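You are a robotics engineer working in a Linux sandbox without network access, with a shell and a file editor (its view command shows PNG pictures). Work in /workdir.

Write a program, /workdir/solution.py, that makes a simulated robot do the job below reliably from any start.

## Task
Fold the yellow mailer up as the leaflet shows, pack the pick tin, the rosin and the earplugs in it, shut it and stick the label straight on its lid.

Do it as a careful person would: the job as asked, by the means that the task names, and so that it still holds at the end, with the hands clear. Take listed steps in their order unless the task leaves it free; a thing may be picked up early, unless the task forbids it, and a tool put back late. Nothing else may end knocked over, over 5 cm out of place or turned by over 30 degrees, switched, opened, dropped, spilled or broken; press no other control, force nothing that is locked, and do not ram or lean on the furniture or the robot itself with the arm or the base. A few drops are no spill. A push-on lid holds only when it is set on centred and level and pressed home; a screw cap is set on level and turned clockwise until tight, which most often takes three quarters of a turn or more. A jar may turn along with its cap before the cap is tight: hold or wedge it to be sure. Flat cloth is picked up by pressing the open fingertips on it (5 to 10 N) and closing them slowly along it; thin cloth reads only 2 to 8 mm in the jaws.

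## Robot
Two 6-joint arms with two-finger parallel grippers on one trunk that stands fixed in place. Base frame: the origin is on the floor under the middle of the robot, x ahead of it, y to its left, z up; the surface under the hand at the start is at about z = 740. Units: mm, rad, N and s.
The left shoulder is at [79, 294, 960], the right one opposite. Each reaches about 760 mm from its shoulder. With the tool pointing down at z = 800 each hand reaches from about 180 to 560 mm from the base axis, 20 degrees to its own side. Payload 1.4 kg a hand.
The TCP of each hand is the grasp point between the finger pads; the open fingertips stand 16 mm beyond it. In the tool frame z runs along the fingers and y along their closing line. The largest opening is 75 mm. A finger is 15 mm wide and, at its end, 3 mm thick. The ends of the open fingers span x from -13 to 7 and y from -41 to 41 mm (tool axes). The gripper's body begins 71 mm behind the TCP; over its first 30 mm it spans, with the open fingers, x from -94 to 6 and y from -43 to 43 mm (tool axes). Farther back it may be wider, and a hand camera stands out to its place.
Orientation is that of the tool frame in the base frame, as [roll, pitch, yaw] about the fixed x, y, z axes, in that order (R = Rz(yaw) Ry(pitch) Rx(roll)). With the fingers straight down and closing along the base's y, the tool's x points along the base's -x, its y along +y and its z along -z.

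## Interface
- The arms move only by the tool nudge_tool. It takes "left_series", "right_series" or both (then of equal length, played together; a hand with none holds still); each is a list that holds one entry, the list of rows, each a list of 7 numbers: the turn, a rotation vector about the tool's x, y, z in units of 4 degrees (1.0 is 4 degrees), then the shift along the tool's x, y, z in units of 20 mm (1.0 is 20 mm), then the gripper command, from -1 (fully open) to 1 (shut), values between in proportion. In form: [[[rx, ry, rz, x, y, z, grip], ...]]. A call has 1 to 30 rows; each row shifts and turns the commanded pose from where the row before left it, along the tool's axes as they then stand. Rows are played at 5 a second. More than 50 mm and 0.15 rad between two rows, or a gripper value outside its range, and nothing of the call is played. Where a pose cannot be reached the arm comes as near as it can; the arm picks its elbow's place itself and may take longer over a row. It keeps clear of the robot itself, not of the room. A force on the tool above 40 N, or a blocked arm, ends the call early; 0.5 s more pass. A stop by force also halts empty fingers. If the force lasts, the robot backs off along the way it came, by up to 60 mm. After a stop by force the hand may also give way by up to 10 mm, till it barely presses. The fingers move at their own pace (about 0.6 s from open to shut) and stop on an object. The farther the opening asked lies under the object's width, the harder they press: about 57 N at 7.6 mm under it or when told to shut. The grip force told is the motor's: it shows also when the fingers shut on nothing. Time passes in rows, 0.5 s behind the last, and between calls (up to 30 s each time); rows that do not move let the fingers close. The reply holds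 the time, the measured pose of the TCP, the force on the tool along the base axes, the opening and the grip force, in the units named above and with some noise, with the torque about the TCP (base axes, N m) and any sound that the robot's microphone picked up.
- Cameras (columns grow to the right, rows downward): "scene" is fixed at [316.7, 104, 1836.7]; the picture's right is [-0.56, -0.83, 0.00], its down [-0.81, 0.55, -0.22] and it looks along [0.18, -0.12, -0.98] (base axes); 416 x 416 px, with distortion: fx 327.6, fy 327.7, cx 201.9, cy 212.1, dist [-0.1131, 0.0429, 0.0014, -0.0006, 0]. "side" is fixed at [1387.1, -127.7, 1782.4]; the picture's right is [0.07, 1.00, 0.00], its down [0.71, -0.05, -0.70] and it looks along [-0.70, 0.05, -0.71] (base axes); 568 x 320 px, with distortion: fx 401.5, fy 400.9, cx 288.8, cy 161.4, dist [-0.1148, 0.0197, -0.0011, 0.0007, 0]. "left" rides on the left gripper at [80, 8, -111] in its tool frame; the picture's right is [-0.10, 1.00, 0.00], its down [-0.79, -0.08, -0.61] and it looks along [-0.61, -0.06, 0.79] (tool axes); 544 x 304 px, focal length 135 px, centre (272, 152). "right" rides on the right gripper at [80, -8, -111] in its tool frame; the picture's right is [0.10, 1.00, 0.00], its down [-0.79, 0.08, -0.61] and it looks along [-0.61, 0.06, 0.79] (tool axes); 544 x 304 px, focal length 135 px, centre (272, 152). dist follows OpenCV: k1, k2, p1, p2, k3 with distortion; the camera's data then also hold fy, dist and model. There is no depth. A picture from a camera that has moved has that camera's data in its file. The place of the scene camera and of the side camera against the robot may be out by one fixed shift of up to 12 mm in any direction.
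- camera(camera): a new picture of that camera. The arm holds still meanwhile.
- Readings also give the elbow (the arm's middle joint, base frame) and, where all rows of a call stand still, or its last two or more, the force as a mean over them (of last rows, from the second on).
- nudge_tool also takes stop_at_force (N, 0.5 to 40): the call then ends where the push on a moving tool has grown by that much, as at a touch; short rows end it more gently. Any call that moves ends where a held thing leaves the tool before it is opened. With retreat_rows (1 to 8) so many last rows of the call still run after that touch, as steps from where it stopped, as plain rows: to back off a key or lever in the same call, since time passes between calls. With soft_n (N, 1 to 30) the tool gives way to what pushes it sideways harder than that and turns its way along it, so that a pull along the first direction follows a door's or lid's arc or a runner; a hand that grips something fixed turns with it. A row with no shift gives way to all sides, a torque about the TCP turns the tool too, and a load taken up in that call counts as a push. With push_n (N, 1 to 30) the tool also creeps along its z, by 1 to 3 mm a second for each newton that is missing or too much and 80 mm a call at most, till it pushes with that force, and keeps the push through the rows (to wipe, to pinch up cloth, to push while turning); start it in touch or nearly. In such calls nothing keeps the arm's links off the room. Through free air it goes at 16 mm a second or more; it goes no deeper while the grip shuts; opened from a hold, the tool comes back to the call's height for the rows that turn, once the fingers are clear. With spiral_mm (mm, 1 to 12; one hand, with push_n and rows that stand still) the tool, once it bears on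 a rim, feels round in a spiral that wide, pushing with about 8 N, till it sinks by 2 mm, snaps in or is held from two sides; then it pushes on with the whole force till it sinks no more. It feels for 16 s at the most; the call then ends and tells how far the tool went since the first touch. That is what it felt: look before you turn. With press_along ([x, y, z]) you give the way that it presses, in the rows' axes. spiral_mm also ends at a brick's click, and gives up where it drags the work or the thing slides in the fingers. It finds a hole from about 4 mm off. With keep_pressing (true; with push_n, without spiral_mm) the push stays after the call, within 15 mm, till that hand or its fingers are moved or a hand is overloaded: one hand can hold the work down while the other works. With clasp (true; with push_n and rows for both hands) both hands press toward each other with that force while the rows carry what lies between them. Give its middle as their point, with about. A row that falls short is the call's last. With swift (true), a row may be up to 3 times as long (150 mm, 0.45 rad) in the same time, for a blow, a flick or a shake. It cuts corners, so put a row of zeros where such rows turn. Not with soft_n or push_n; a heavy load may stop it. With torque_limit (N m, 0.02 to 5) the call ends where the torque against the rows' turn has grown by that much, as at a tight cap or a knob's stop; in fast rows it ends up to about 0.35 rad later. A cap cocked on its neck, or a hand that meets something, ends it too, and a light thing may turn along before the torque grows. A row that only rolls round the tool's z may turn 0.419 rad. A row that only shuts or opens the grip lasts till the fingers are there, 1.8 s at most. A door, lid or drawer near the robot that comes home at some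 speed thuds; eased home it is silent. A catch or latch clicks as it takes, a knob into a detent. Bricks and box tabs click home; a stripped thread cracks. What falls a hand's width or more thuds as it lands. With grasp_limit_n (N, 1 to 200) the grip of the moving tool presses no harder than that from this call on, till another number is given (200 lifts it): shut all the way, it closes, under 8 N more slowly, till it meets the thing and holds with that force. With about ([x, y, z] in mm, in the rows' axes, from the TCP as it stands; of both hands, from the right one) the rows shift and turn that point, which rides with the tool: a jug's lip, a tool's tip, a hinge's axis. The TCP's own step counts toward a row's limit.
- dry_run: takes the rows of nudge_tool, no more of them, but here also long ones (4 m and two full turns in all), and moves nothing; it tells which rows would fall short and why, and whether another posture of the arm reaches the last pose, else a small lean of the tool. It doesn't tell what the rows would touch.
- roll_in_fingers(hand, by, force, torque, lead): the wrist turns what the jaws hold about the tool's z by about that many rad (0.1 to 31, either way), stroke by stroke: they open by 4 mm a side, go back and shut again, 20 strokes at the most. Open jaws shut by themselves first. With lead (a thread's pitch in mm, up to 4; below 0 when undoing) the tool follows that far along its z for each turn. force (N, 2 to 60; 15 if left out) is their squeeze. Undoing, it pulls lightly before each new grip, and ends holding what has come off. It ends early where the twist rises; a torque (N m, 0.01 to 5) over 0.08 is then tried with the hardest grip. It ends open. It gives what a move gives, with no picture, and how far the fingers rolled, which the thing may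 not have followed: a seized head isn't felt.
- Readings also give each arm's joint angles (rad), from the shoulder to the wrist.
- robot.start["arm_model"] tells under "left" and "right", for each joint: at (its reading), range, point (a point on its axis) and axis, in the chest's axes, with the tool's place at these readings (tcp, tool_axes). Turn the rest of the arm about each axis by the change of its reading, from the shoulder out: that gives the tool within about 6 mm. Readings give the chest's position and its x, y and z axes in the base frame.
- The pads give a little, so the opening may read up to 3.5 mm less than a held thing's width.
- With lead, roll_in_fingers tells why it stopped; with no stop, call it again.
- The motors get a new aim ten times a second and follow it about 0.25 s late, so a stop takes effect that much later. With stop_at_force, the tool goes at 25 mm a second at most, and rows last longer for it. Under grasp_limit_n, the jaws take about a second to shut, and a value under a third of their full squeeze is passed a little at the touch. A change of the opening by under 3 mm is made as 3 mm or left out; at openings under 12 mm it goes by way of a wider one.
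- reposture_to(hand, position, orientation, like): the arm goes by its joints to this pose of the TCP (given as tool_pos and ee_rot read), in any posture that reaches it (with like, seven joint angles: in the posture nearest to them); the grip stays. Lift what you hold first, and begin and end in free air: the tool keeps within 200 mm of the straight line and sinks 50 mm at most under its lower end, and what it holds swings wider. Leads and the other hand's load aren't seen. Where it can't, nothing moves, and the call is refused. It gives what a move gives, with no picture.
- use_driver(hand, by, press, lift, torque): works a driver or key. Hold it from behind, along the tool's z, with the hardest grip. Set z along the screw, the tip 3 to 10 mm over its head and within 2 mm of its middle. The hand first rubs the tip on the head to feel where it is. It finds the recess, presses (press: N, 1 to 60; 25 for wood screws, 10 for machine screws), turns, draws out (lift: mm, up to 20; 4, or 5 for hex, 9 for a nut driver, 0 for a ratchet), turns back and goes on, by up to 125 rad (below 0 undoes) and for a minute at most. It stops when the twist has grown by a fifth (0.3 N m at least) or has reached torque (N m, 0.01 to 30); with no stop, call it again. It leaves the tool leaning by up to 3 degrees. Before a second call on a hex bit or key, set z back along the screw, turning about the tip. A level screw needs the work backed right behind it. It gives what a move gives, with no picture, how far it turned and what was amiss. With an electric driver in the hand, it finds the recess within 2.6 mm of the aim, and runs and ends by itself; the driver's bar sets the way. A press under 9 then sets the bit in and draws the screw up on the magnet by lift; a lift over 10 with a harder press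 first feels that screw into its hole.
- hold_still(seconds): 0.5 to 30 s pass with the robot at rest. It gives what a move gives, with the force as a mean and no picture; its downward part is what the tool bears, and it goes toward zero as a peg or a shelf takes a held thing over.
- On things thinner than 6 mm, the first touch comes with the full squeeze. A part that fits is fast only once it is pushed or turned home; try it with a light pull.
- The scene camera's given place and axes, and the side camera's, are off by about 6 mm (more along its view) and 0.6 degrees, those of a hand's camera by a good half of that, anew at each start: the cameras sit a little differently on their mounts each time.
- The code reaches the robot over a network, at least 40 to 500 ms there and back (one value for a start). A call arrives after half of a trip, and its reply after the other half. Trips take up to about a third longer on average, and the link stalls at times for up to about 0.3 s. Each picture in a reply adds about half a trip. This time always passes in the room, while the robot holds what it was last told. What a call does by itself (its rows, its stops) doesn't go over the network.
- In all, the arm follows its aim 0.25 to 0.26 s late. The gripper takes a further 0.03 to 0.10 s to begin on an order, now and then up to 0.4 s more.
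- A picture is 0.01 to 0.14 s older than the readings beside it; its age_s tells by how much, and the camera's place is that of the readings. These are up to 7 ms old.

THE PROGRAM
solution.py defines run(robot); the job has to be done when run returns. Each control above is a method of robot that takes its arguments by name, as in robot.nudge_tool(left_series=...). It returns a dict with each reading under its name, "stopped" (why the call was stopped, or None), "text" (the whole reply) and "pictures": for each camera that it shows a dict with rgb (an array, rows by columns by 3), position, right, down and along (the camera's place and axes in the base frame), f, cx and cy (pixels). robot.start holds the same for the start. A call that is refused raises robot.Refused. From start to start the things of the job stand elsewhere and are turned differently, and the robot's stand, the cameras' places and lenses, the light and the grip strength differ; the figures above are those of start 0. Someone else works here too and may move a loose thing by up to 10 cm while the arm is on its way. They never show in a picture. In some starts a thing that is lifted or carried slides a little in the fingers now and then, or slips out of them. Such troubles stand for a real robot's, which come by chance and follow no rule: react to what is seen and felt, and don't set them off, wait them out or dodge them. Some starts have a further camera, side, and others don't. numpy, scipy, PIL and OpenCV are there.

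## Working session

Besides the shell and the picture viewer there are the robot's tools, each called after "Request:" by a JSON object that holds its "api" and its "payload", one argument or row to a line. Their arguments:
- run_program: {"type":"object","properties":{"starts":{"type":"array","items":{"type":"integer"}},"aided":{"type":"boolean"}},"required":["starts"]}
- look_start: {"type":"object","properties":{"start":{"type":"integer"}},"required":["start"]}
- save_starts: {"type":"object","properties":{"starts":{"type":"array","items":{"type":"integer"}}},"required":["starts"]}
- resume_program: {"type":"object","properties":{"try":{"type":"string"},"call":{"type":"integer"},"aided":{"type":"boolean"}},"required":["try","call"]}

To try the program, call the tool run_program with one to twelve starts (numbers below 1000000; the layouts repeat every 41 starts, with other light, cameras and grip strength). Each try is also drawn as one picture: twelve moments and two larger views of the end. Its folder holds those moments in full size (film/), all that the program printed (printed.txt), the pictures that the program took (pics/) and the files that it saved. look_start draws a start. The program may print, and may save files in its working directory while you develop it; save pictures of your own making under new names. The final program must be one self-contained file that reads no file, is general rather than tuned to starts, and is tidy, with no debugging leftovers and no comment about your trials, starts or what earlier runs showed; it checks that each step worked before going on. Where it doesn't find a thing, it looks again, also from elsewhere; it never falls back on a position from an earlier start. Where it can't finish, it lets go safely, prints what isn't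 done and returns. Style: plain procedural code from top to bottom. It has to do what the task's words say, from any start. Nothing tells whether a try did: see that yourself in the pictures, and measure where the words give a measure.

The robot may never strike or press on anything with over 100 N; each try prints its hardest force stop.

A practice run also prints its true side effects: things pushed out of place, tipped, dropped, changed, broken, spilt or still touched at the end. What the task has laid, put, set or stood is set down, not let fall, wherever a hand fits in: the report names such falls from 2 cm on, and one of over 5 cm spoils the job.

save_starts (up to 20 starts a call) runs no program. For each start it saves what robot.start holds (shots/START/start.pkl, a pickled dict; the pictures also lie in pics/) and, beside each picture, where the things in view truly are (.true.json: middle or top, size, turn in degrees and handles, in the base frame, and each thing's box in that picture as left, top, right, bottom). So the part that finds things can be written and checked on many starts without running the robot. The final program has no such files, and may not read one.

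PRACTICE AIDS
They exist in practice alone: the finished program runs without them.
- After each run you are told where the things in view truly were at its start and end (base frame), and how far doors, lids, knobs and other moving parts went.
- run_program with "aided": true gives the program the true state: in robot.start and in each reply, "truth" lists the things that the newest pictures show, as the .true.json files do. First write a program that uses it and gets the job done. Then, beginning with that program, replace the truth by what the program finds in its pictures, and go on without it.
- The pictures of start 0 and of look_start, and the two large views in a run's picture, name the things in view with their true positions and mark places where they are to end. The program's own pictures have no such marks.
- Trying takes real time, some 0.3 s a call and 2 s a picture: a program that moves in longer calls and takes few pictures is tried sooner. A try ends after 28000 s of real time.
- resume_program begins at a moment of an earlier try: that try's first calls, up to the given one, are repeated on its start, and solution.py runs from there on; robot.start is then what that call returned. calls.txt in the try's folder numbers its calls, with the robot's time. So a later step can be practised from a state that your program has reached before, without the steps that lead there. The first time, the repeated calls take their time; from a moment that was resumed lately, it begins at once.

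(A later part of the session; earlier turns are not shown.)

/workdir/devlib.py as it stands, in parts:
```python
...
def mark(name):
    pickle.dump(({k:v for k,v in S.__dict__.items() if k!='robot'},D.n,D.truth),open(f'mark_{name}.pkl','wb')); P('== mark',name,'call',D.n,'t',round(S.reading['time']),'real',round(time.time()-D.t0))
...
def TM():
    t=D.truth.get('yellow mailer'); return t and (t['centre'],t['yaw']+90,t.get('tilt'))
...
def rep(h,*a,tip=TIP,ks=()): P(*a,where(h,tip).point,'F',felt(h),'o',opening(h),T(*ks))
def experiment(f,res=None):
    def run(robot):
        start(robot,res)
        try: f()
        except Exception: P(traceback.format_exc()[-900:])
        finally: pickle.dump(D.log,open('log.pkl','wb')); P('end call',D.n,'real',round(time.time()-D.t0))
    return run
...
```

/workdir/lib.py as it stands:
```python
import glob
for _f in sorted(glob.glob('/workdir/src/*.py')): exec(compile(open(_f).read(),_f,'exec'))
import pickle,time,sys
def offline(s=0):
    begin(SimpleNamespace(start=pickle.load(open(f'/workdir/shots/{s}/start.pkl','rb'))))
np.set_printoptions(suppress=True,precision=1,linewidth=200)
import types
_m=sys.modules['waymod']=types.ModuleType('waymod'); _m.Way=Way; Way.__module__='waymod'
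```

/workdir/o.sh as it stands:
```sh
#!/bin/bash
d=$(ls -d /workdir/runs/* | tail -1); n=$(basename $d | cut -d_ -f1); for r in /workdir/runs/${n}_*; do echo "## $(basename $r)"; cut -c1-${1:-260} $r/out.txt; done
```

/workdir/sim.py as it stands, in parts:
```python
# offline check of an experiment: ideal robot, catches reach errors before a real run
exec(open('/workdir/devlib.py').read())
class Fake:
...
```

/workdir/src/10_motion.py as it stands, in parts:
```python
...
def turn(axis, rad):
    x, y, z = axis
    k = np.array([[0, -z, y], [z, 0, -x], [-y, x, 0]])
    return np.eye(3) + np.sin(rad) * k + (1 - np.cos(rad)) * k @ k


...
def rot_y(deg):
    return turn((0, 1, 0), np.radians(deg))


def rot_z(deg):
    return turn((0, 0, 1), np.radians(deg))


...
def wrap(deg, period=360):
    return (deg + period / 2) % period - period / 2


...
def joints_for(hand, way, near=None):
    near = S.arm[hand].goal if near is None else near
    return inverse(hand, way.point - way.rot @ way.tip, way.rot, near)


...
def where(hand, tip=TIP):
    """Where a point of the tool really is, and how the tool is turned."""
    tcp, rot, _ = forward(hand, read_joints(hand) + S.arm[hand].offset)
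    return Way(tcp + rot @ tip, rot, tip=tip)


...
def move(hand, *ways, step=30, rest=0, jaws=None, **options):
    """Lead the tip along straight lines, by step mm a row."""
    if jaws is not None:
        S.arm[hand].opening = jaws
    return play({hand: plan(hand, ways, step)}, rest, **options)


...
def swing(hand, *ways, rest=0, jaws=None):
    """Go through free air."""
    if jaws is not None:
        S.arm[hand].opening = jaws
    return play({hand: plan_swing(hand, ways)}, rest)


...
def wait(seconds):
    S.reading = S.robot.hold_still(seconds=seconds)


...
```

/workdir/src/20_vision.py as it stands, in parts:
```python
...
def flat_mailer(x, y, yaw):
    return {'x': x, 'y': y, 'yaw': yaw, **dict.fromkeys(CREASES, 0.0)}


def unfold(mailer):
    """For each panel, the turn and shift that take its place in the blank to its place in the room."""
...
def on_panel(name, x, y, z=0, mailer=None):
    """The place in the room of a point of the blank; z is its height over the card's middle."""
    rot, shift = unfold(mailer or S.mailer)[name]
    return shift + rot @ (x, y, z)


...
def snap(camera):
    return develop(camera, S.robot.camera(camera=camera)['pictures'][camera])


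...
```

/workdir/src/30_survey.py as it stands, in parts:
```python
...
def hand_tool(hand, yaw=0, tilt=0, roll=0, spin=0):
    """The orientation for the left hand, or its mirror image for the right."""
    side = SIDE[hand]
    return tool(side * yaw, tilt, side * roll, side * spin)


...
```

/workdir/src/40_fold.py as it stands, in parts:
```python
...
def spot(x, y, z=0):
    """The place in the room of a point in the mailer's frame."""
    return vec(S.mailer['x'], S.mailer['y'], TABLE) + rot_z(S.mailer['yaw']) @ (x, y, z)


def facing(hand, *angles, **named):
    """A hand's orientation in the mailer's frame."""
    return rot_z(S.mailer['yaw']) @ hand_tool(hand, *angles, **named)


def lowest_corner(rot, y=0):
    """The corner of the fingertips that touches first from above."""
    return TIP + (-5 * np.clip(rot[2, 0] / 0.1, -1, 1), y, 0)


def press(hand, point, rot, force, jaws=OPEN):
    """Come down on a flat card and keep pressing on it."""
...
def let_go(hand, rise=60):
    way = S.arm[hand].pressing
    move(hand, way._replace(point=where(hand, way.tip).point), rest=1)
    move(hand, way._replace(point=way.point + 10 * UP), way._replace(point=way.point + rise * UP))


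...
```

View /workdir/v/m.png

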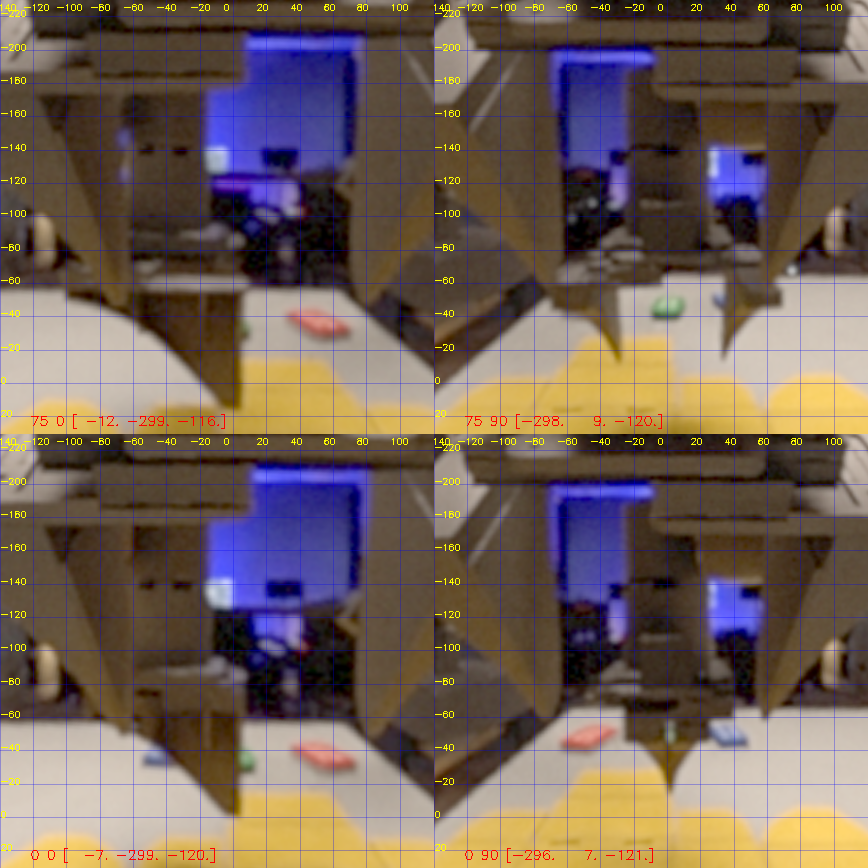

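```bash
cd /workdir
cat > geo.py <<'E'
from lib import *
def _box(x,y,z,s=6):
    g=[np.linspace(a,b,max(2,int(abs(b-a)/s)+1)) for a,b in (x,y,z)]; P=np.array(np.meshgrid(*g,indexing='ij')); m=np.ones(P.shape[1:],bool); m[1:-1,1:-1,1:-1]=0
    return P[:,m].T
_F=[]
for z in np.r_[np.arange(14,-56,-4.),-62,-70]:
    lo=np.interp(-z,[-14,10,30,45,55],[-5,-25,-45,-68,-98]); t=np.interp(-z,[-14,10,35,52],[3,8,15,25])
    for x in np.linspace(lo,5,int((5-lo)/7)+2): _F+=[(x,0,z),(x,t,z)]
    for y in np.linspace(0,t,int(t/6)+2)[1:-1]: _F+=[(lo,y,z),(5,y,z)]
_F=np.array(_F)
_B=[_box((-94,6),(-43,43),(-92,-70),8)]
_B.append(np.array([(-44+31*cos(a),31*sin(a),z) for a in range(0,360,24) for z in range(-100,-205,-12)]))
def hand_points(hand,jaws):
    s=SIDE[hand]*8; cam=np.vstack([_box((69,91),(s-11,s+11),(-124,-100),11),[(x,s*x/80,-120) for x in range(-10,70,8)]])
    parts=[('f+',_F+(0,jaws/2,0)),('f-',(_F+(0,jaws/2,0))*(1,-1,1)),('rail',_B[0]),('motor',_B[1]),('cam',cam)]
    return np.vstack([p for _,p in parts]),np.concatenate([[n]*len(p) for n,p in parts])
def links(hand,q):
    arm=S.arm[hand]; rot,shift,pts=np.eye(3),np.zeros(3),[]
    for point,axis,angle in zip(arm.points,arm.axes,q-arm.at):
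        pts.append(rot@point+shift); rot=rot@turn(axis,angle); shift=pts[-1]-rot@point
    return np.array(pts)
def panel_dist(P,mailer,names=None):
    out={}
    for name,(rot,shift) in unfold(mailer).items():
        if names and name not in names: continue
        L=(P-shift)@rot; c=np.array(PANELS[name].outline,float); s=np.roll(c,-1,0)-c
        near=(np.abs(L[:,2])<45)&(L[:,:2]>c.min(0)-45).all(1)&(L[:,:2]<c.max(0)+45).all(1); d=np.full(len(P),45.)
        if near.any():
            o=L[near,None,:2]-c; cr=s[:,0]*o[...,1]-s[:,1]*o[...,0]; inside=(cr>=0).all(1)|(cr<=0).all(1)
            t=((o*s).sum(-1)/(s*s).sum(-1)).clip(0,1); e=np.linalg.norm(o-t[...,None]*s,axis=-1).min(1)*~inside
            d[near]=np.hypot(e,L[near,2])-1.5
        out[name]=d
    return out
_C={}
def cloud(hand,way,jaws,q=None):
    if (hand,jaws) not in _C: _C[hand,jaws]=hand_points(hand,jaws)
    P,N=_C[hand,jaws]; tcp=way.point-way.rot@way.tip; W=P@way.rot.T+tcp; far=np.maximum(14-P[:,2],0); r=np.zeros(len(P))
    if q is not None:
        k=links(hand,q); A=np.vstack([np.linspace(k[2],k[3],14),np.linspace(k[3],k[4],4),[k[5]]])
        W=np.vstack([W,A]); N=np.r_[N,['arm']*len(A)]; far=np.r_[far,[300]*len(A)]; r=np.r_[r,[36]*len(A)]
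    return W,N,far,r
def clear(hand,way,jaws,mailer,touch=(),near=None,other=None,want=14):
    """worst (margin, what); margin is scaled so that near the fingertips less is asked of panels in touch"""
    q=joints_for(hand,way,near)
    if q is None: return (-99,'reach'),None
    W,N,far,r=cloud(hand,way,jaws,q); res=[]
    D=panel_dist(W,mailer); D['table']=W[:,2]-TABLE
    for name,d in D.items():
        d=d-r
        if name in touch:
            m=far>20; d=np.where(m,d*np.maximum(1,85/np.maximum(far,1)),99)
        i=d.argmin(); res.append((round(d[i],1),f'{N[i]}/{name}'))
    d=np.hypot(np.maximum(W[:,0]-160,0),np.maximum(np.abs(W[:,2]-825)-25,0))-r+8; i=d.argmin(); res.append((round(d[i],1),f'{N[i]}/slab'))
    lim=S.arm[hand].limits; res.append((round(np.minimum(q-lim[:,0],lim[:,1]-q).min()*100,1),'joint'))
    res.append((round((2.9-q[2])*40,1),'elbow'))
    if other is not None:
        from scipy.spatial import cKDTree
        d,j=cKDTree(other[0]).query(W); d=d-r-other[3][j]-15; i=d.argmin(); res.append((round(d[i],1),f'{N[i]}/other {other[1][j[i]]}'))
    return min(res),q
def path_clear(hand,items,other=None,show=False):
    """items: (way,jaws,mailer,touch)"""
    q=None; worst=(99,'',0)
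    for i,(w,j,m,t) in enumerate(items):
        c,q1=clear(hand,w,j,m,t,q,other)
        if q is not None and q1 is not None and np.abs(q1-q).max()>1.0: c=(-50,'jump')
        q=q1
        if show: print(i,c,None if q is None else np.degrees(q).round())
        worst=min(worst,(*c,i))
        if worst[0]<=-50 and not show: break
    return worst
def optimise(f,x0,sig,n=150,seed=0):
    g=np.random.default_rng(seed); x=np.array(x0,float); b=f(x); sig=np.array(sig,float)
    for i in range(n):
        y=np.round(x+g.normal(size=len(x))*sig*g.choice([.2,.5,1])*(g.random(len(x))<.6)); c=f(y)
        if c[0]>b[0]: x,b=y,c
    return x,b
E
cat > t.py <<'E'
from geo import *
offline(12); S.mailer=flat_mailer(340,0,0); h='left'
print(S.arm[h].limits); print(links(h,S.arm[h].goal))
R=facing(h,-5,0,-65); tip=TIP+(3,0,0)
t=time.time()
it=[]
for a in (27,45,70,90,120,150):
    m={**S.mailer,'back':a,'left back ear':22}; it.append((Way(on_panel('back',124,85,-3,m),R,tip=tip),0,m,('back','left back ear','table')))
path_clear(h,it,show=True); print(time.time()-t)
E
python3 t.py
```

```text
[[-2.6  3. ]
 [-1.5  2.1]
 [ 0.   3.1]
 [-1.5  1.5]
 [ 0.   3.1]
 [-2.1  2.1]]
[[  60.   300.1  919.3]
 [  80.   300.6  960.2]
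 [ 154.9  302.5 1213.3]
 [ 406.5  309.  1195.2]
 [ 444.6  310.1 1120.6]
 [ 404.6  309.  1085.9]]
0 (np.float64(-3.1), 'f+/left back ear') [ 7. 65. 77. 34. 25.  5.]
1 (np.float64(-1.2), 'f-/left wing') [ 7. 60. 82. 33. 25.  5.]
2 (np.float64(-1.5), 'f-/left wing') [ 8. 53. 92. 30. 25.  6.]
3 (np.float64(0.3), 'f-/lid') [ 8. 49. 99. 25. 25.  7.]
4 (np.float64(3.7), 'f-/lid') [  9.  45. 110.  17.  25.   9.]
5 (np.float64(5.5), 'f-/lid') [  9.  46. 117.   8.  25.  10.]
0.0294191837310791
```

```bash
cd /workdir; cat > t.py <<'E'
from geo import *
offline(12); S.mailer=flat_mailer(340,0,0); h='left'
def ori(x,keys,a):
    b,y,r=[np.interp(a,keys,x[i::3]) for i in range(3)]; return rot_y(-b)@hand_tool(h,y,0,r,0)
def holder(p,yaw,tilt,jaws=75):
    R=facing('right',yaw,tilt); w=Way(spot(*p),R,tip=lowest_corner(R)); return w,cloud('right',w,jaws,joints_for('right',w))
H1=holder((-10,-10,3),-65,40); H2=holder((0,-175,3),-90,45)
for a in (90,100,110): print(a,clear('right',H1[0],75,{**S.mailer,'back':a},('bottom','table'))[0])
for a in (90,120,150): print(a,clear('right',H2[0],75,{**S.mailer,'back':a},('right outer','right rim','right inner','table'))[0])
def scoop(x,show=False):
    it=[]
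    for a in (14,30,50,70,85,100):
        m={**S.mailer,'back':a,'left back ear':22}; it.append((Way(on_panel('back',122,90,-5,m),ori(x,(14,55,100),a),tip=TIP+(0,39,0)),75,m,('back','left back ear','table')))
    return path_clear(h,it,H1[1],show)
x,b=optimise(scoop,[5,0,-68,45,-5,-65,85,-20,-60],[10]*9,400); print(x,b); scoop(x,True)
def push(x,show=False):
    it=[]
    for a in (50,70,90,110,130,150):
        m={**S.mailer,'back':a,'left back ear':22}; it.append((Way(on_panel('back',122,75,-4,m),ori(x,(50,100,150),a)),0,m,('back','left back ear','lid')))
    return path_clear(h,it,H2[1],show)
x,b=optimise(push,[20,-20,-70,20,-30,-60,20,-10,-40],[15]*9,500); print(x,b); push(x,True)
E
python3 t.py
```

```text
90 (np.float64(-1.2), 'f-/lid')
100 (np.float64(-1.5), 'f-/lid')
110 (np.float64(-29.9), 'arm/tuck')
90 (np.float64(0.0), 'f-/right wing')
120 (np.float64(6.9), 'rail/right wing')
150 (np.float64(9.0), 'arm/back')
[  3.  -7. -65.  46.  -1. -66.  89. -20. -63.] (np.float64(-1.4), 'f+/left wing', 0)
0 (np.float64(-1.4), 'f+/left wing') [ 9. 61. 79. 34. 26.  4.]
1 (np.float64(-1.3), 'f+/left back ear') [  9.  46. 105.   2.  28.   9.]
2 (np.float64(-1.4), 'f+/left wing') [ 10.  37. 129. -37.  31.  12.]
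3 (np.float64(-1.2), 'f+/left wing') [ 13.  32. 142. -53.  36.  -1.]
4 (np.float64(-1.1), 'f+/left wing') [ 17.  30. 151. -63.  43. -13.]
5 (np.float64(-1.3), 'f+/left wing') [ 23.  34. 160. -81.  53. -23.]
[ -1. -18. -72.  23. -31. -64.  19.  11. -35.] (np.float64(-1.4), 'f+/back', 0)
0 (np.float64(-1.4), 'f+/back') [  9.  82.  42.  83.  20. -27.]
1 (np.float64(-1.4), 'f-/left wing') [ 11.  68.  61.  70.  26. -30.]
2 (np.float64(0.9), 'f-/left wing') [ 13.  55.  79.  56.  32. -30.]
3 (np.float64(3.3), 'f-/left wing') [ 15.  39. 105.  26.  38. -14.]
4 (np.float64(4.2), 'f+/left wing') [ 18.  27. 130.  -7.  50.  14.]
5 (np.float64(4.4), 'f+/left wing') [ 24.  22. 143. -23.  69.  36.]
```

```bash
cd /workdir; python3 - <<'E'
s=open('geo.py').read()
s=s.replace("""        i=d.argmin(); res.append((round(d[i],1),f'{N[i]}/{name}'))
    d=np.hypot""","""        if '~'+name in touch: d=np.where(far>70,d,99)
        i=d.argmin(); res.append((round(float(d[i]-.2*(d<2).sum()),1),f'{N[i]}/{name}'))
    d=np.hypot""").replace("round(d[i],1)","round(float(d[i]),1)").replace("round(np.minimum(q-lim[:,0],lim[:,1]-q).min()*100,1)","round(float(np.minimum(q-lim[:,0],lim[:,1]-q).min())*100,1)").replace("round((2.9-q[2])*40,1)","round(float(3.05-q[2])*60,1)")
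s+='''
def best_rots(hand,f,n=3000,top=6,seed=0):
    """f(R)->(margin,..); random search over all orientations (yaw,tilt,roll=0,spin)"""
    g=np.random.default_rng(seed); res=[]
    for i in range(n):
        x=np.round([g.uniform(-180,180),np.degrees(np.arccos(g.uniform(0,1))),g.uniform(-180,180)]); R=hand_tool(hand,x[0],x[1],0,x[2])
        if abs(wrap(np.degrees(np.arctan2(-R[1,0],-R[0,0]))))>150: continue
        res.append((f(R),x))
    res.sort(key=lambda r:-r[0][0]); return res[:top]
def angles(hand,R):
    """yaw,tilt,roll with spin 0"""
    if hand=='right': M=np.diag([1,-1,1.]); R=M@R@M
    y,r,t=Rotation.from_matrix(R@np.diag([-1.,1,-1])).as_euler('ZXY',degrees=True); return np.round([y,-t,r]).tolist()
'''
open('geo.py','w').write(s)
E
cat > t.py <<'E'
from geo import *
offline(12); S.mailer=flat_mailer(410,0,0); h='left'
for a in (28,50,70,100,150):
  m={**S.mailer,'back':a,'left back ear':22}
  f=lambda R:clear(h,Way(on_panel('back',120,82,-4,m),R),0,m,('back','~left back ear','lid'))[0]
  for c,x in best_rots(h,f,300,3):
      x,c=optimise(lambda x:f(hand_tool(h,x[0],x[1],0,x[2])),x,[10]*3,60); R=hand_tool(h,x[0],x[1],0,x[2]); print(a,c,x,angles(h,R),'z',np.round(R[:,2],2).tolist(),'x',np.round(R[:,0],2).tolist())
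E
time python3 t.py
```

```text
28 (9.0, 'arm/back') [38. 43. 16.] [26.0, 42.0, 11.0] z [0.54, 0.42, -0.73] x [-0.72, -0.22, -0.66]
28 (9.0, 'arm/back') [29. 73. 62.] [0.0, 57.0, 58.0] z [0.84, 0.46, -0.29] x [-0.55, 0.71, -0.45]
28 (9.0, 'arm/back') [ -1.  58. 103.] [-115.0, -20.0, 56.0] z [0.85, -0.01, -0.53] x [0.14, 0.97, 0.19]
50 (9.0, 'arm/back') [29. 73. 62.] [0.0, 57.0, 58.0] z [0.84, 0.46, -0.29] x [-0.55, 0.71, -0.45]
50 (9.0, 'arm/back') [ -1.  58. 103.] [-115.0, -20.0, 56.0] z [0.85, -0.01, -0.53] x [0.14, 0.97, 0.19]
50 (9.0, 'arm/back') [-31.  35.  46.] [-71.0, 26.0, 24.0] z [0.49, -0.3, -0.82] x [-0.12, 0.91, -0.4]
70 (9.0, 'arm/back') [ 34.  70. -39.] [49.0, 65.0, -36.0] z [0.78, 0.53, -0.34] x [0.13, -0.67, -0.73]
70 (9.0, 'arm/back') [29. 73. 62.] [0.0, 57.0, 58.0] z [0.84, 0.46, -0.29] x [-0.55, 0.71, -0.45]
70 (9.0, 'arm/back') [ -1.  58. 103.] [-115.0, -20.0, 56.0] z [0.85, -0.01, -0.53] x [0.14, 0.97, 0.19]
100 (9.0, 'arm/back') [ 10.  77. 100.] [-118.0, -37.0, 74.0] z [0.96, 0.17, -0.22] x [-0.13, 0.98, 0.17]
100 (9.0, 'arm/back') [  4.  79. 101.] [-132.0, -44.0, 74.0] z [0.98, 0.07, -0.19] x [-0.03, 0.98, 0.19]
100 (9.0, 'arm/back') [ 22.  53. 129.] [-121.0, -40.0, 38.0] z [0.74, 0.3, -0.6] x [0.06, 0.86, 0.5]
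150 (9.0, 'arm/back') [-117.   30.   15.] [-130.0, 29.0, 7.0] z [-0.23, -0.45, -0.87] x [0.61, 0.63, -0.48]
150 (9.0, 'arm/back') [ -94.   29. -159.] [67.0, -27.0, -10.0] z [-0.03, -0.48, -0.87] x [-0.41, -0.79, 0.45]
150 (9.0, 'arm/back') [-108.   20.  -49.] [-61.0, 13.0, -15.0] z [-0.11, -0.33, -0.94] x [-0.53, 0.82, -0.22]
real	0m26.371s
user	0m26.416s
sys	0m0.069s
```

```bash
cd /workdir; sed -i 's/<45)/<70)/; s/c.min(0)-45/c.min(0)-70/; s/c.max(0)+45/c.max(0)+70/; s/len(P),45\.)/len(P),70.)/' geo.py
cat > t.py <<'E'
from geo import *
offline(12); S.mailer=flat_mailer(410,0,0); h='left'
for a in (28,50,70,100,150):
  m={**S.mailer,'back':a,'left back ear':22}; n=unfold(m)['back'][0][:,2]
  f=lambda R:(-200+R[:,2]@n*50,) if R[:,2]@n<-0.0 else clear(h,Way(on_panel('back',120,85,-4,m),R),0,m,('back','~left back ear','lid'))[0]
  for c,x in best_rots(h,f,900,3):
      x,c=optimise(lambda x:f(hand_tool(h,x[0],x[1],0,x[2])),x,[10]*3,60); R=hand_tool(h,x[0],x[1],0,x[2]); print(a,c,x,angles(h,R),'z',np.round(R[:,2],2).tolist(),'x',np.round(R[:,0],2).tolist())
E
time python3 t.py
```

```text
28 (-99, 'reach') [129.  88.  83.] [113.0, 74.0, 83.0] z [-0.63, 0.78, -0.03] x [-0.77, -0.63, -0.12]
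28 (-99, 'reach') [140.  77.  44.] [128.0, 72.0, 43.0] z [-0.75, 0.63, -0.22] x [-0.32, -0.64, -0.7]
28 (-99, 'reach') [156.  83.  82.] [115.0, 49.0, 79.0] z [-0.91, 0.4, -0.12] x [-0.39, -0.91, -0.14]
50 (-99, 'reach') [129.  88.  83.] [113.0, 74.0, 83.0] z [-0.63, 0.78, -0.03] x [-0.77, -0.63, -0.12]
50 (-99, 'reach') [173.  47.  54.] [130.0, 32.0, 36.0] z [-0.73, 0.09, -0.68] x [0.3, -0.85, -0.43]
50 (-99, 'reach') [140.  77.  44.] [128.0, 72.0, 43.0] z [-0.75, 0.63, -0.22] x [-0.32, -0.64, -0.7]
70 (-4.9, 'f-/left wing') [-102.   70.  -78.] [-44.0, 30.0, -67.0] z [-0.2, -0.92, -0.34] x [-0.94, 0.27, -0.2]
70 (-4.4, 'f+/left wing') [-109.   49.  158.] [86.0, -47.0, 16.0] z [-0.25, -0.71, -0.66] x [0.16, -0.7, 0.7]
70 (-4.2, 'f+/left wing') [-111.   59. -182.] [70.0, -59.0, 2.0] z [-0.31, -0.8, -0.52] x [-0.15, -0.49, 0.86]
100 (7.0, 'f+/left wing') [-119.   55.  150.] [79.0, -51.0, 24.0] z [-0.4, -0.72, -0.57] x [0.2, -0.68, 0.71]
100 (7.0, 'f-/left wing') [-113.   52. -123.] [24.0, -35.0, -41.0] z [-0.31, -0.73, -0.62] x [-0.9, 0.02, 0.43]
100 (5.1, 'f-/left wing') [-130.   33.  -34.] [-101.0, 28.0, -18.0] z [-0.35, -0.42, -0.84] x [0.02, 0.89, -0.45]
150 (14.3, 'f+/left wing') [128.  19.  65.] [64.0, 8.0, 17.0] z [-0.2, 0.26, -0.95] x [-0.47, -0.87, -0.14]
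150 (14.3, 'f+/left wing') [-162.   21.  134.] [62.0, -15.0, 15.0] z [-0.34, -0.11, -0.93] x [-0.39, -0.88, 0.25]
150 (14.3, 'f-/left wing') [-135.   43.  -27.] [-115.0, 40.0, -18.0] z [-0.48, -0.48, -0.73] x [0.14, 0.78, -0.61]
real	0m55.877s
user	0m52.437s
sys	0m0.082s
```

```bash
cd /workdir; cat > t.py <<'E'
from geo import *
offline(12); S.mailer=flat_mailer(345,0,0); h='left'
def ori(x,keys,a):
    b,y,r=[np.interp(a,keys,x[i::3]) for i in range(3)]; return rot_y(-b)@hand_tool(h,y,0,r,0)
def holder(p,yaw,tilt,jaws=75):
    R=facing('right',yaw,tilt); w=Way(spot(*p),R,tip=lowest_corner(R)); return w,cloud('right',w,jaws,joints_for('right',w))
H1=holder((0,-20,3),-65,45,30); H2=holder((-35,-20,3),-55,48,30)
for a in (90,95,100): print(a,clear('right',H1[0],30,{**S.mailer,'back':a},('bottom','table'))[0])
for a in (105,110,115,120): print(a,clear('right',H2[0],30,{**S.mailer,'back':a},('bottom','table','front'))[0])
def both(f): 
    def g(x,show=False):
        r=[]
        for mx in (345,430):
            S.mailer['x']=mx; r.append(f(x,show))
        return min(r)
    return g
@both
def scoop(x,show=False):
    it=[]
    for a in (25,45,70,95):
        m={**S.mailer,'back':a,'left back ear':22}; it.append((Way(on_panel('back',118,91,-7,m),ori(x,(14,55,95),a),tip=TIP+(0,39,0)),75,m,('back','left back ear','~left back ear','table')))
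    return path_clear(h,it,None,show)
x,b=optimise(scoop,[0,5,-68,45,5,-75,80,-10,-75],[10]*9,300); print(x,b); scoop(x,True)
@both
def push(x,show=False):
    it=[]
    for a in (45,60,85,105,130,152):
        m={**S.mailer,'back':a,'left back ear':22}; it.append((Way(on_panel('back',112,86,-2,m),ori(x,(45,90,152),a),tip=TIP+(5,0,0)),0,m,('back','left back ear','~left back ear')))
    return path_clear(h,it,None,show)
x,b=optimise(push,[0,0,-75,0,-10,-80,0,0,-50],[10]*9,400); print(x,b); push(x,True)
E
time python3 t.py
```

```text
90 (11.7, 'f-/lid')
95 (0.8, 'f-/lid')
100 (-6.3, 'rail/lid')
105 (12.4, 'cam/right front ear')
110 (5.2, 'f-/lid')
115 (-4.4, 'f-/lid')
120 (-16.2, 'arm/tuck')
[ -7.  21. -83.  40.  -6. -79.  62.  -6. -83.] (2.5, 'rail/left wing', 2)
0 (5.4, 'f+/table') [  4.  61. 115. -66.  20.  66.]
1 (6.5, 'f+/left wing') [  5.  50. 116. -38.  14.  23.]
2 (2.5, 'rail/left wing') [  7.  40. 124. -27.  15.  -6.]
3 (3.5, 'rail/left wing') [  7.  38. 136. -45.  14. -11.]
0 (5.4, 'f+/table') [  4.  69.  89. -48.  19.  65.]
1 (6.5, 'f+/left wing') [  5.  61.  89. -19.  13.  21.]
2 (2.5, 'rail/left wing') [  6.  51.  98.  -8.  14. -10.]
3 (3.5, 'rail/left wing') [  6.  46. 113. -25.  12. -16.]
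[  0.   9. -81.   5.  -1. -83. -10.   3. -52.] (8.1, 'f-/left back ear', 0)
0 (8.1, 'f-/left back ear') [  4.  62. 111. -48.  16.  57.]
1 (11.3, 'f-/left wing') [  4.  60. 111. -43.  13.  51.]
2 (12.5, 'joint') [  5.  57. 111. -26.   9.  34.]
3 (12.0, 'f-/left wing') [  6.  51. 112.  -6.  16.  22.]
4 (14.7, 'f-/lid') [  8.  46. 114.   5.  28.  21.]
5 (18.5, 'f+/lid') [ 11.  45. 113.  14.  38.  23.]
0 (8.1, 'f-/left back ear') [  4.  71.  83. -28.  15.  55.]
1 (11.3, 'f-/left wing') [  4.  70.  83. -22.  13.  48.]
2 (11.6, 'joint') [ 4. 68. 81. -2.  9. 30.]
3 (12.0, 'f-/left wing') [ 5. 63. 83. 15. 15. 18.]
4 (14.7, 'f-/lid') [ 7. 58. 86. 24. 28. 18.]
5 (18.5, 'f+/lid') [ 9. 58. 84. 33. 38. 19.]
real	0m47.714s
user	0m46.859s
sys	0m0.089s
```

```bash
cd /workdir; cat >> geo.py <<'E'
def ori(h,x,keys,a):
    b,y,r=[np.interp(a,keys,x[i:3*len(keys):3]) for i in range(3)]; return rot_z(S.mailer['yaw'])@rot_y(-b)@hand_tool(h,y,0,r,0)
def holder(h,p,R,jaws=75):
    w=Way(spot(*p),R,tip=lowest_corner(R)); return w,cloud(h,w,jaws,joints_for(h,w))
def over(poses):
    def deco(f):
        def g(x,show=False):
            r=[]
            for S.mailer['x'],S.mailer['y'] in poses:
                r.append(f(x,show))
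                if r[-1][0]<-40 and not show: break
            return min(r)
        return g
    return deco
E
cat > t.py <<'E'
from geo import *
offline(12); S.mailer=flat_mailer(345,0,0); h='left'
k=sys.argv[1]
if k=='a':
  @over([(345,0),(410,30)])
  def push(x,show=False):
    it=[]
    for a in (40,65,90,120,152):
        m={**S.mailer,'back':a,'left back ear':22,'lid':8}; it.append((Way(on_panel('tuck',270,60,-3,m),ori(h,x,(40,90,152),a),tip=TIP+(5,0,0)),0,m,('tuck','~tuck')))
    return path_clear(h,it,None,show)
  x,b=optimise(push,[0,20,-75,0,0,-70,0,-20,-60],[12]*9,300); print(x,b); push(x,True)
else:
  @over([(400,0),(440,30)])
  def sc(x,show=False):
    it=[]
    for a,y,e in ((0,108,22),(20,104,42),(40,104,42),(16,90,22),(45,90,22),(70,90,22),(95,90,22)):
        m={**S.mailer,'back':45,'front':a,'left front ear':e}; it.append((Way(on_panel('front',-120,y,-1.5 if a==0 else -6,m),ori(h,x,(0,45,95),a),tip=TIP+(0,39,0)),75,m,('front','left front ear','~left front ear','table','left outer','left rim','left inner')))
    return path_clear(h,it,None,show)
  x,b=optimise(sc,[0,20,-68,-10,20,-70,-20,20,-70],[12]*9,300); print(x,b); sc(x,True)
E
(python3 t.py a > a.txt &  python3 t.py b > b.txt; wait); cat a.txt b.txt
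```

```text
[ 51.  -2. -67.  60. -32. -75.  49. -55. -13.] (19.2, 'f+/lid', 3)
0 (20.0, 'f-/lid') [  9.  44.  92. -13.  30.   7.]
1 (20.4, 'f+/lid') [ 12.  30.  92.  22.  31. -20.]
2 (19.5, 'f+/lid') [ 18.  17.  98.  42.  38. -37.]
3 (19.2, 'f+/lid') [ 43.  -9. 129.  24.  80. -12.]
4 (19.2, 'f+/lid') [ 77.   6. 138.  17. 125.  13.]
0 (20.0, 'f-/lid') [ 5. 58. 65.  4. 27.  2.]
1 (20.4, 'f+/lid') [  7.  45.  65.  41.  28. -28.]
2 (19.5, 'f+/lid') [ 12.  32.  77.  58.  36. -47.]
3 (19.2, 'f+/lid') [ 30.  -1. 121.  27.  73. -23.]
4 (19.2, 'f+/lid') [ 61.   4. 142.   6. 119.  -4.]
[ -4.  35. -22. -11.  21. -61. -22.  44. -49.] (25.6, 'elbow', 4)
0 (26.4, 'f-/bottom') [ 29.  24. 136.   3.  79.  67.]
1 (30.0, 'elbow') [ 23.  20. 146. -13.  64.  60.]
2 (25.7, 'elbow') [ 14.  22. 150. -26.  46.  55.]
3 (27.1, 'f+/front') [ 27.  21. 143. -10.  69.  64.]
4 (25.6, 'elbow') [ 15.  25. 150. -33.  43.  59.]
5 (27.7, 'f+/front') [ 17.  18. 144. -16.  54.  68.]
6 (34.0, 'arm/back') [ 19.  19. 132.   2.  64.  76.]
0 (26.4, 'f-/bottom') [ 21.  28. 130.   8.  77.  58.]
1 (30.6, 'f+/left front ear') [ 14.  24. 138.  -4.  61.  51.]
2 (34.0, 'arm/back') [  6.  26. 140. -13.  42.  46.]
3 (27.1, 'f+/front') [ 18.  25. 136.  -3.  65.  55.]
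4 (25.6, 'f+/front') [  7.  28. 140. -18.  38.  49.]
5 (27.7, 'f+/front') [  9.  23. 134.  -6.  50.  60.]
6 (34.0, 'arm/back') [ 12.  25. 123.   9.  61.  69.]
```

```bash
cd /workdir; python3 - <<'E'
s=open('geo.py').read()
a=s.index("        if name in touch:"); b=s.index("        i=d.argmin(); res.append((round(float(d[i]-.2")
s=s[:a]+"""        for t in touch:
            if t=='table'==name: d=np.where(far>60,d+5,d+12)
            elif t==name: d=np.where(far>25,d+5,99)
            elif t[0]==name:
                m=np.char.startswith(N,t[2]); rot,shift=unfold(mailer)[name]; z=((W-shift)@rot)[:,2]*t[1]
                over=d<np.abs(z)-1.4
                d=np.where(m,np.where(over,z+10,d+10),d)
"""+s[b:]
open('geo.py','w').write(s)
s=open('t.py').read()
s=s.replace("('tuck','~tuck')","(('tuck',-1,'f'),)").replace("('front','left front ear','~left front ear','table','left outer','left rim','left inner')","(('front',-1,'f+'),('left front ear',-1,'f+'),'table')").replace("-1.5 if a==0 else -6","-1.5 if a==0 else -6").replace("(0,108,22)","(0,110,22)")
open('t.py','w').write(s)
E
(python3 t.py a > a.txt &  python3 t.py b > b.txt; wait); cat a.txt b.txt
```

```text
[-32.  10. -87.  14.  11. -80.   7.   4. -53.] (6.5, 'f-/tuck', 0)
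0 (6.5, 'f-/tuck') [  6.  63.  79. -20.  15.  91.]
1 (6.5, 'f-/tuck') [  7.  40. 107. -31.  18.  74.]
2 (6.6, 'f-/tuck') [ 10.  21. 135. -48.  24.  60.]
3 (10.7, 'f+/tuck') [ 16.   0. 151. -22.  35.  44.]
4 (10.8, 'f+/tuck') [ 28.   5. 163. -28.  50.  43.]
0 (6.5, 'f-/tuck') [ 2. 80. 39. 11. 12. 82.]
1 (6.5, 'f-/tuck') [  3.  51.  84. -11.  15.  66.]
2 (6.6, 'f-/tuck') [  4.  30. 118. -35.  18.  54.]
3 (10.7, 'f+/tuck') [  7.  12. 135.  -7.  28.  33.]
4 (10.8, 'f+/tuck') [ 15.  13. 149. -11.  42.  28.]
[ -1.  17. -60. -13.  23. -78. -21.  28. -82.] (8.8, 'f+/left front ear', 3)
0 (9.1, 'f+/left front ear') [ 12.  36. 156. -51.  40.  48.]
1 (10.2, 'f+/left inner') [ 10.  39. 158. -62.  35.  58.]
2 (14.4, 'f+/front') [  7.  42. 158. -74.  31.  69.]
3 (8.8, 'f+/left front ear') [ 14.  40. 157. -64.  39.  60.]
4 (9.8, 'f+/left front ear') [ 10.  45. 158. -81.  33.  75.]
5 (9.3, 'f+/left front ear') [  9.  40. 156. -74.  34.  80.]
6 (9.8, 'f+/left front ear') [  8.  38. 151. -69.  36.  84.]
0 (9.1, 'f+/left front ear') [  4.  36. 146. -32.  36.  37.]
1 (10.2, 'f+/left inner') [  2.  37. 147. -40.  30.  46.]
2 (14.4, 'f+/front') [ -1.  39. 148. -51.  26.  58.]
3 (8.8, 'f+/left front ear') [  5.  38. 148. -44.  33.  49.]
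4 (9.8, 'f+/left front ear') [  2.  41. 149. -61.  27.  66.]
5 (9.3, 'f+/left front ear') [  1.  38. 146. -57.  28.  72.]
6 (9.8, 'f+/left front ear') [  1.  39. 142. -54.  30.  77.]
```

```bash
cd /workdir; cat >> devlib.py <<'E'
def keyed(h,keys,a):
    """keys: rows (angle,pitch,yaw,roll)"""
    k=np.array(keys,float); b,y,r=[np.interp(a,k[:,0],k[:,i]) for i in (1,2,3)]; return rot_z(S.mailer['yaw'])@rot_y(-b)@hand_tool(h,y,0,r,0)
def arcs(h,crease,panel,pt,a0,a1,keys,tip,F,extra=(0,0,0),da=3):
    W=[]
    for b in np.linspace(a0,a1,max(2,int(abs(a1-a0)/da)+1)):
        rot,shift=unfold({**S.mailer,crease:b})[panel]; W.append(Way(shift+rot@pt,keyed(h,keys,b),F*rot[:,2]+rot@extra,tip))
    return W
E
cat > solution.py <<'E'
exec(open('/workdir/devlib.py').read())
def exp():
    h='left'; ks=('back','lid','tuck','left back ear','left wing')
    let_go('right',20); press('right',spot(0,-20,3),facing('right',-65,45),18,30); rep('right','held')
    tip=TIP+(0,39,0); K=[(0,0,5,-70),(25,5,10,-76),(55,40,-4,-78),(95,65,-6,-80)]; R=keyed(h,K,0)
    swing(h,Way(spot(120,185,40),R,tip=tip)); move(h,Way(spot(120,175,8),R,tip=tip),step=15)
    move(h,Way(spot(120,160,1),R,-1*UP,tip),Way(spot(120,106,1),R,-1*UP-vec(0,2,0),tip),step=6)
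    A=lambda y,a0,a1,F,py=0:arcs(h,'back','back',(120,y,-4),a0,a1,K,tip,F,(0,-py,0))
    move(h,*A(104,6,39,6,2),step=10,rest=3); snap(h); rep(h,'first',tip=tip,ks=ks)
    move(h,*A(106,30,6,0)[::2],Way(spot(120,108,1),R,-1*UP,tip),step=10)
    move(h,Way(spot(120,91,1),R,vec(0,-2,0),tip),step=5)
    W=A(91,12,84,4,1); move(h,*W,step=10,rest=3); snap(h); rep(h,'second',W[-1].point,tip=tip,ks=ks); rep('right')
    move(h,*A(91,75,25,0)[::2],step=10); move(h,Way(spot(120,185,25),keyed(h,K,25),tip=tip)); snap(h); rep(h,'out',tip=tip,ks=ks)
    let_go('right'); press('right',spot(0,-195,3),facing('right',-90,45),18); rep('right','held')
    mark('second')
    tip=TIP+(5,0,0); K=[(30,0,10,-82),(90,10,8,-75),(152,5,0,-50)]
    A=lambda y,a0,a1,F:arcs(h,'back','tuck',(265,y,-2),a0,a1,K,tip,F,da=3)
    w=A(190,30,30,0)[0]; swing(h,w._replace(point=spot(100,200,120)),w,jaws=0); move(h,A(55,30,30,0)[0],step=20); snap('side'); rep(h,'in',tip=tip,ks=ks)
    for a in (30,60,90,120,150):
        W=A(55,a+3,min(a+30,159),1.2); move(h,*W,step=15,rest=1); snap('side'); rep(h,a,W[-1].point,tip=tip,ks=ks); P(TM())
    snap(h); wait(10); snap(h); rep(h,'held',tip=tip,ks=ks)
    move(h,*A(55,150,72,0)[::2],step=25); snap(h); snap('side'); rep(h,'back',tip=tip,ks=ks); P(TM())
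    mark('over')
run=experiment(exp,('024','ear'))
E
```

```text
(no output)
```

Request:
{"api": "resume_program", "payload": {
  "try": "024_start12",
  "call": 51,
  "aided": true
}}

```text
start 12: the program ran to its end; ended at 195 s after 43 calls; force stops 2, the hardest at 48 N; side effects: merch label feed is still touched; merch label is still touched; picture: runs/029_start12/film.png
truly, at the start (base frame, mm): yellow mailer middle [334.0, 1.0, 741.0], turned -89.0 degrees; pick tin middle [260.0, 361.0, 748.0], turned -108.0 degrees; yellow mailer inside top [338.0, 1.0, 743.0], turned -89.0 degrees; rosin middle [469.0, 374.0, 748.0], turned -80.0 degrees; earplugs middle [374.0, 350.0, 748.0], turned -97.0 degrees; label middle [342.0, -362.0, 815.0], turned -102.0 degrees; yellow mailer left inner wall middle [330.0, 221.0, 741.0], turned to 0.0 degrees (shut 90.0, open 0.0); yellow mailer left wall top middle [330.0, 181.0, 741.0], turned to 0.0 degrees (shut 90.0, open 0.0); yellow mailer front wall middle [238.0, -1.0, 741.0], turned to 0.0 degrees (shut 90.0, open 0.0); yellow mailer right front ear middle [241.0, -128.0, 741.0], turned to -0.0 degrees (shut 90.0, open 0.0); yellow mailer left outer wall middle [331.0, 141.0, 741.0], turned to -0.0 degrees (shut 90.0, open 0.0); yellow mailer right outer wall middle [336.0, -140.0, 741.0], turned to -0.0 degrees (shut 90.0, open 0.0); yellow mailer left back ear middle [426.0, 129.0, 741.0], turned to 0.0 degrees (shut 90.0, open 0.0); yellow mailer right wall top middle [337.0, -180.0, 741.0], turned to 0.0 degrees (shut 90.0, open 0.0); yellow mailer back wall middle [430.0, 2.0, 741.0], turned to -0.0 degrees (shut 90.0, open 0.0); yellow mailer left front ear middle [237.0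, 125.0, 741.0], turned to -0.0 degrees (shut 90.0, open 0.0)
truly, at the end (base frame, mm): yellow mailer middle [331.0, 5.0, 767.0], turned -82.0 degrees; pick tin middle [260.0, 361.0, 748.0], turned -108.0 degrees; yellow mailer inside top [335.0, 5.0, 767.0], turned -82.0 degrees; rosin middle [469.0, 374.0, 748.0], turned -80.0 degrees; earplugs middle [374.0, 350.0, 748.0], turned -97.0 degrees; label middle [342.0, -362.0, 815.0], turned -102.0 degrees; yellow mailer right inner wall middle [361.0, -214.0, 767.0], turned to -0.0 degrees (shut 90.0, open 0.0); yellow mailer right wall top middle [356.0, -175.0, 767.0], turned to -0.0 degrees (shut 90.0, open 0.0); yellow mailer right outer wall middle [350.0, -135.0, 767.0], turned to 0.0 degrees (shut 90.0, open 0.0); yellow mailer right front ear middle [263.0, -132.0, 807.0], turned to 1.0 degrees (shut 90.0, open 0.0); yellow mailer right back ear middle [437.0, -109.0, 742.0], turned to 0.0 degrees (shut 90.0, open 0.0); label feeder middle [379.0, -370.0, 777.0], turned -102.0 degrees; yellow mailer left back ear middle [403.0, 140.0, 752.0], turned to 22.4 degrees (shut 90.0, open 0.0); yellow mailer back wall middle [421.0, 17.0, 742.0], turned to 25.1 degrees (shut 90.0, open 0.0); yellow mailer lid middle [514.0, 30.0, 742.0], turned to -0.3 degrees (shut 90.0, open 0.0); yellow mailer front wall middle [245.0, -7.0, 807.0], turned to 0.0 degrees (shut 90.0, open 0.0)
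truly, parts that move: yellow mailer left inner wall turns from 90 (shut) to 0 (open) degrees: 0 at the start, 0 to 0 on the way, -0 at the end; yellow mailer left wall top turns from 90 (shut) to 0 (open) degrees: 0 at the start, 0 to 0 on the way, -0 at the end; yellow mailer front wall turns from 90 (shut) to 0 (open) degrees: 0 at the start, 0 to 0 on the way, 0 at the end; yellow mailer right front ear turns from 90 (shut) to 0 (open) degrees: -0 at the start, -0 to 1.1 on the way, 1 at the end; yellow mailer left outer wall turns from 90 (shut) to 0 (open) degrees: -0 at the start, -0 to -0 on the way, 0 at the end; yellow mailer right outer wall turns from 90 (shut) to 0 (open) degrees: -0 at the start, -0 to 1 on the way, 0 at the end; yellow mailer left back ear turns from 90 (shut) to 0 (open) degrees: 0 at the start, 0 to 38.2 on the way, 22.4 at the end; yellow mailer right wall top turns from 90 (shut) to 0 (open) degrees: 0 at the start, 0 to 0 on the way, -0 at the end
```

```bash
cd /workdir; ./o.sh; python3 mont.py - -9:
```

```text
## 029_start12
held [337.2, -24.2, 743.5] F [-2.9, -2.0, 23.1] o 29.5 []
first [445.6, 103.0, 769.8] F [4.8, 1.9, -6.9] o 75.0 [35.6, -0.0, None, 38.2, 0.0]
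second [410.3, 88.7, 801.7] [402.5, 96.2, 787.2] F [4.0, 2.7, -6.2] o 75.0 [64.2, -0.7, None, 22.5, -2.6]
[341.1, -19.8, 745.1] F [-0.1, -0.3, 18.6] o 29.5 []
out [461.3, 184.0, 765.2] F [-1.4, -0.9, 0.8] o 75.0 [26.3, -0.9, None, 22.4, -1.5]
  ! 74 stopped in row 4 (right hand): the force on the tool passed its limit at 44 N (the readings are from after the stop); the commanded pose is now the measured one []
  ! 75 stopped in row 5 (right hand): the force on the tool passed its limit at 48 N (the readings are from after the stop); the commanded pose is now the measured one []
held [342.9, -201.3, 770.6] F [0.9, 1.6, 1.4] o 75.0 []
== mark second call 75 t 157 real 94
in [578.7, 53.3, 846.5] F [-3.6, 0.2, 1.2] o 0.0 [25.2, -0.4, None, 22.4, -0.3]
30 [504.7, 52.9, 918.9] [496.7, 49.7, 921.4] F [3.4, -0.7, -1.5] o 0.0 [25.2, -0.4, None, 22.4, -0.3]
([331.0, 5.0, 767.0], 8.0, 25)
60 [402.0, 52.7, 947.5] [394.4, 50.0, 949.2] F [2.4, 0.0, -0.6] o 0.0 [25.2, -0.4, None, 22.4, -0.3]
([331.0, 5.0, 767.0], 8.0, 25)
90 [298.7, 52.5, 920.9] [291.6, 50.7, 919.4] F [1.5, 0.1, -1.3] o 0.0 [25.2, -0.4, None, 22.4, -0.3]
([331.0, 5.0, 767.0], 8.0, 25)
120 [222.6, 52.4, 846.2] [214.6, 55.5, 839.8] F [0.0, 1.2, 0.4] o 0.0 [25.2, -0.4, None, 22.4, -0.3]
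([331.0, 5.0, 767.0], 8.0, 25)
150 [208.4, 52.4, 817.2] [198.9, 57.2, 810.7] F [0.9, 0.7, 0.6] o 0.0 [25.2, -0.4, None, 22.4, -0.3]
([329.0, 4.0, 763.0], 8.0, 21)
held [198.0, 57.5, 810.3] F [0.4, 0.5, 1.2] o 0.0 [25.2, -0.4, None, 22.4, -0.3]
back [464.8, 51.4, 938.2] F [-2.1, 1.3, 1.6] o 0.0 [25.1, -0.3, None, 22.4, -0.2]
([331.0, 5.0, 767.0], 8.0, 25)
== mark over call 94 t 194 real 164
end call 94 real 164
```

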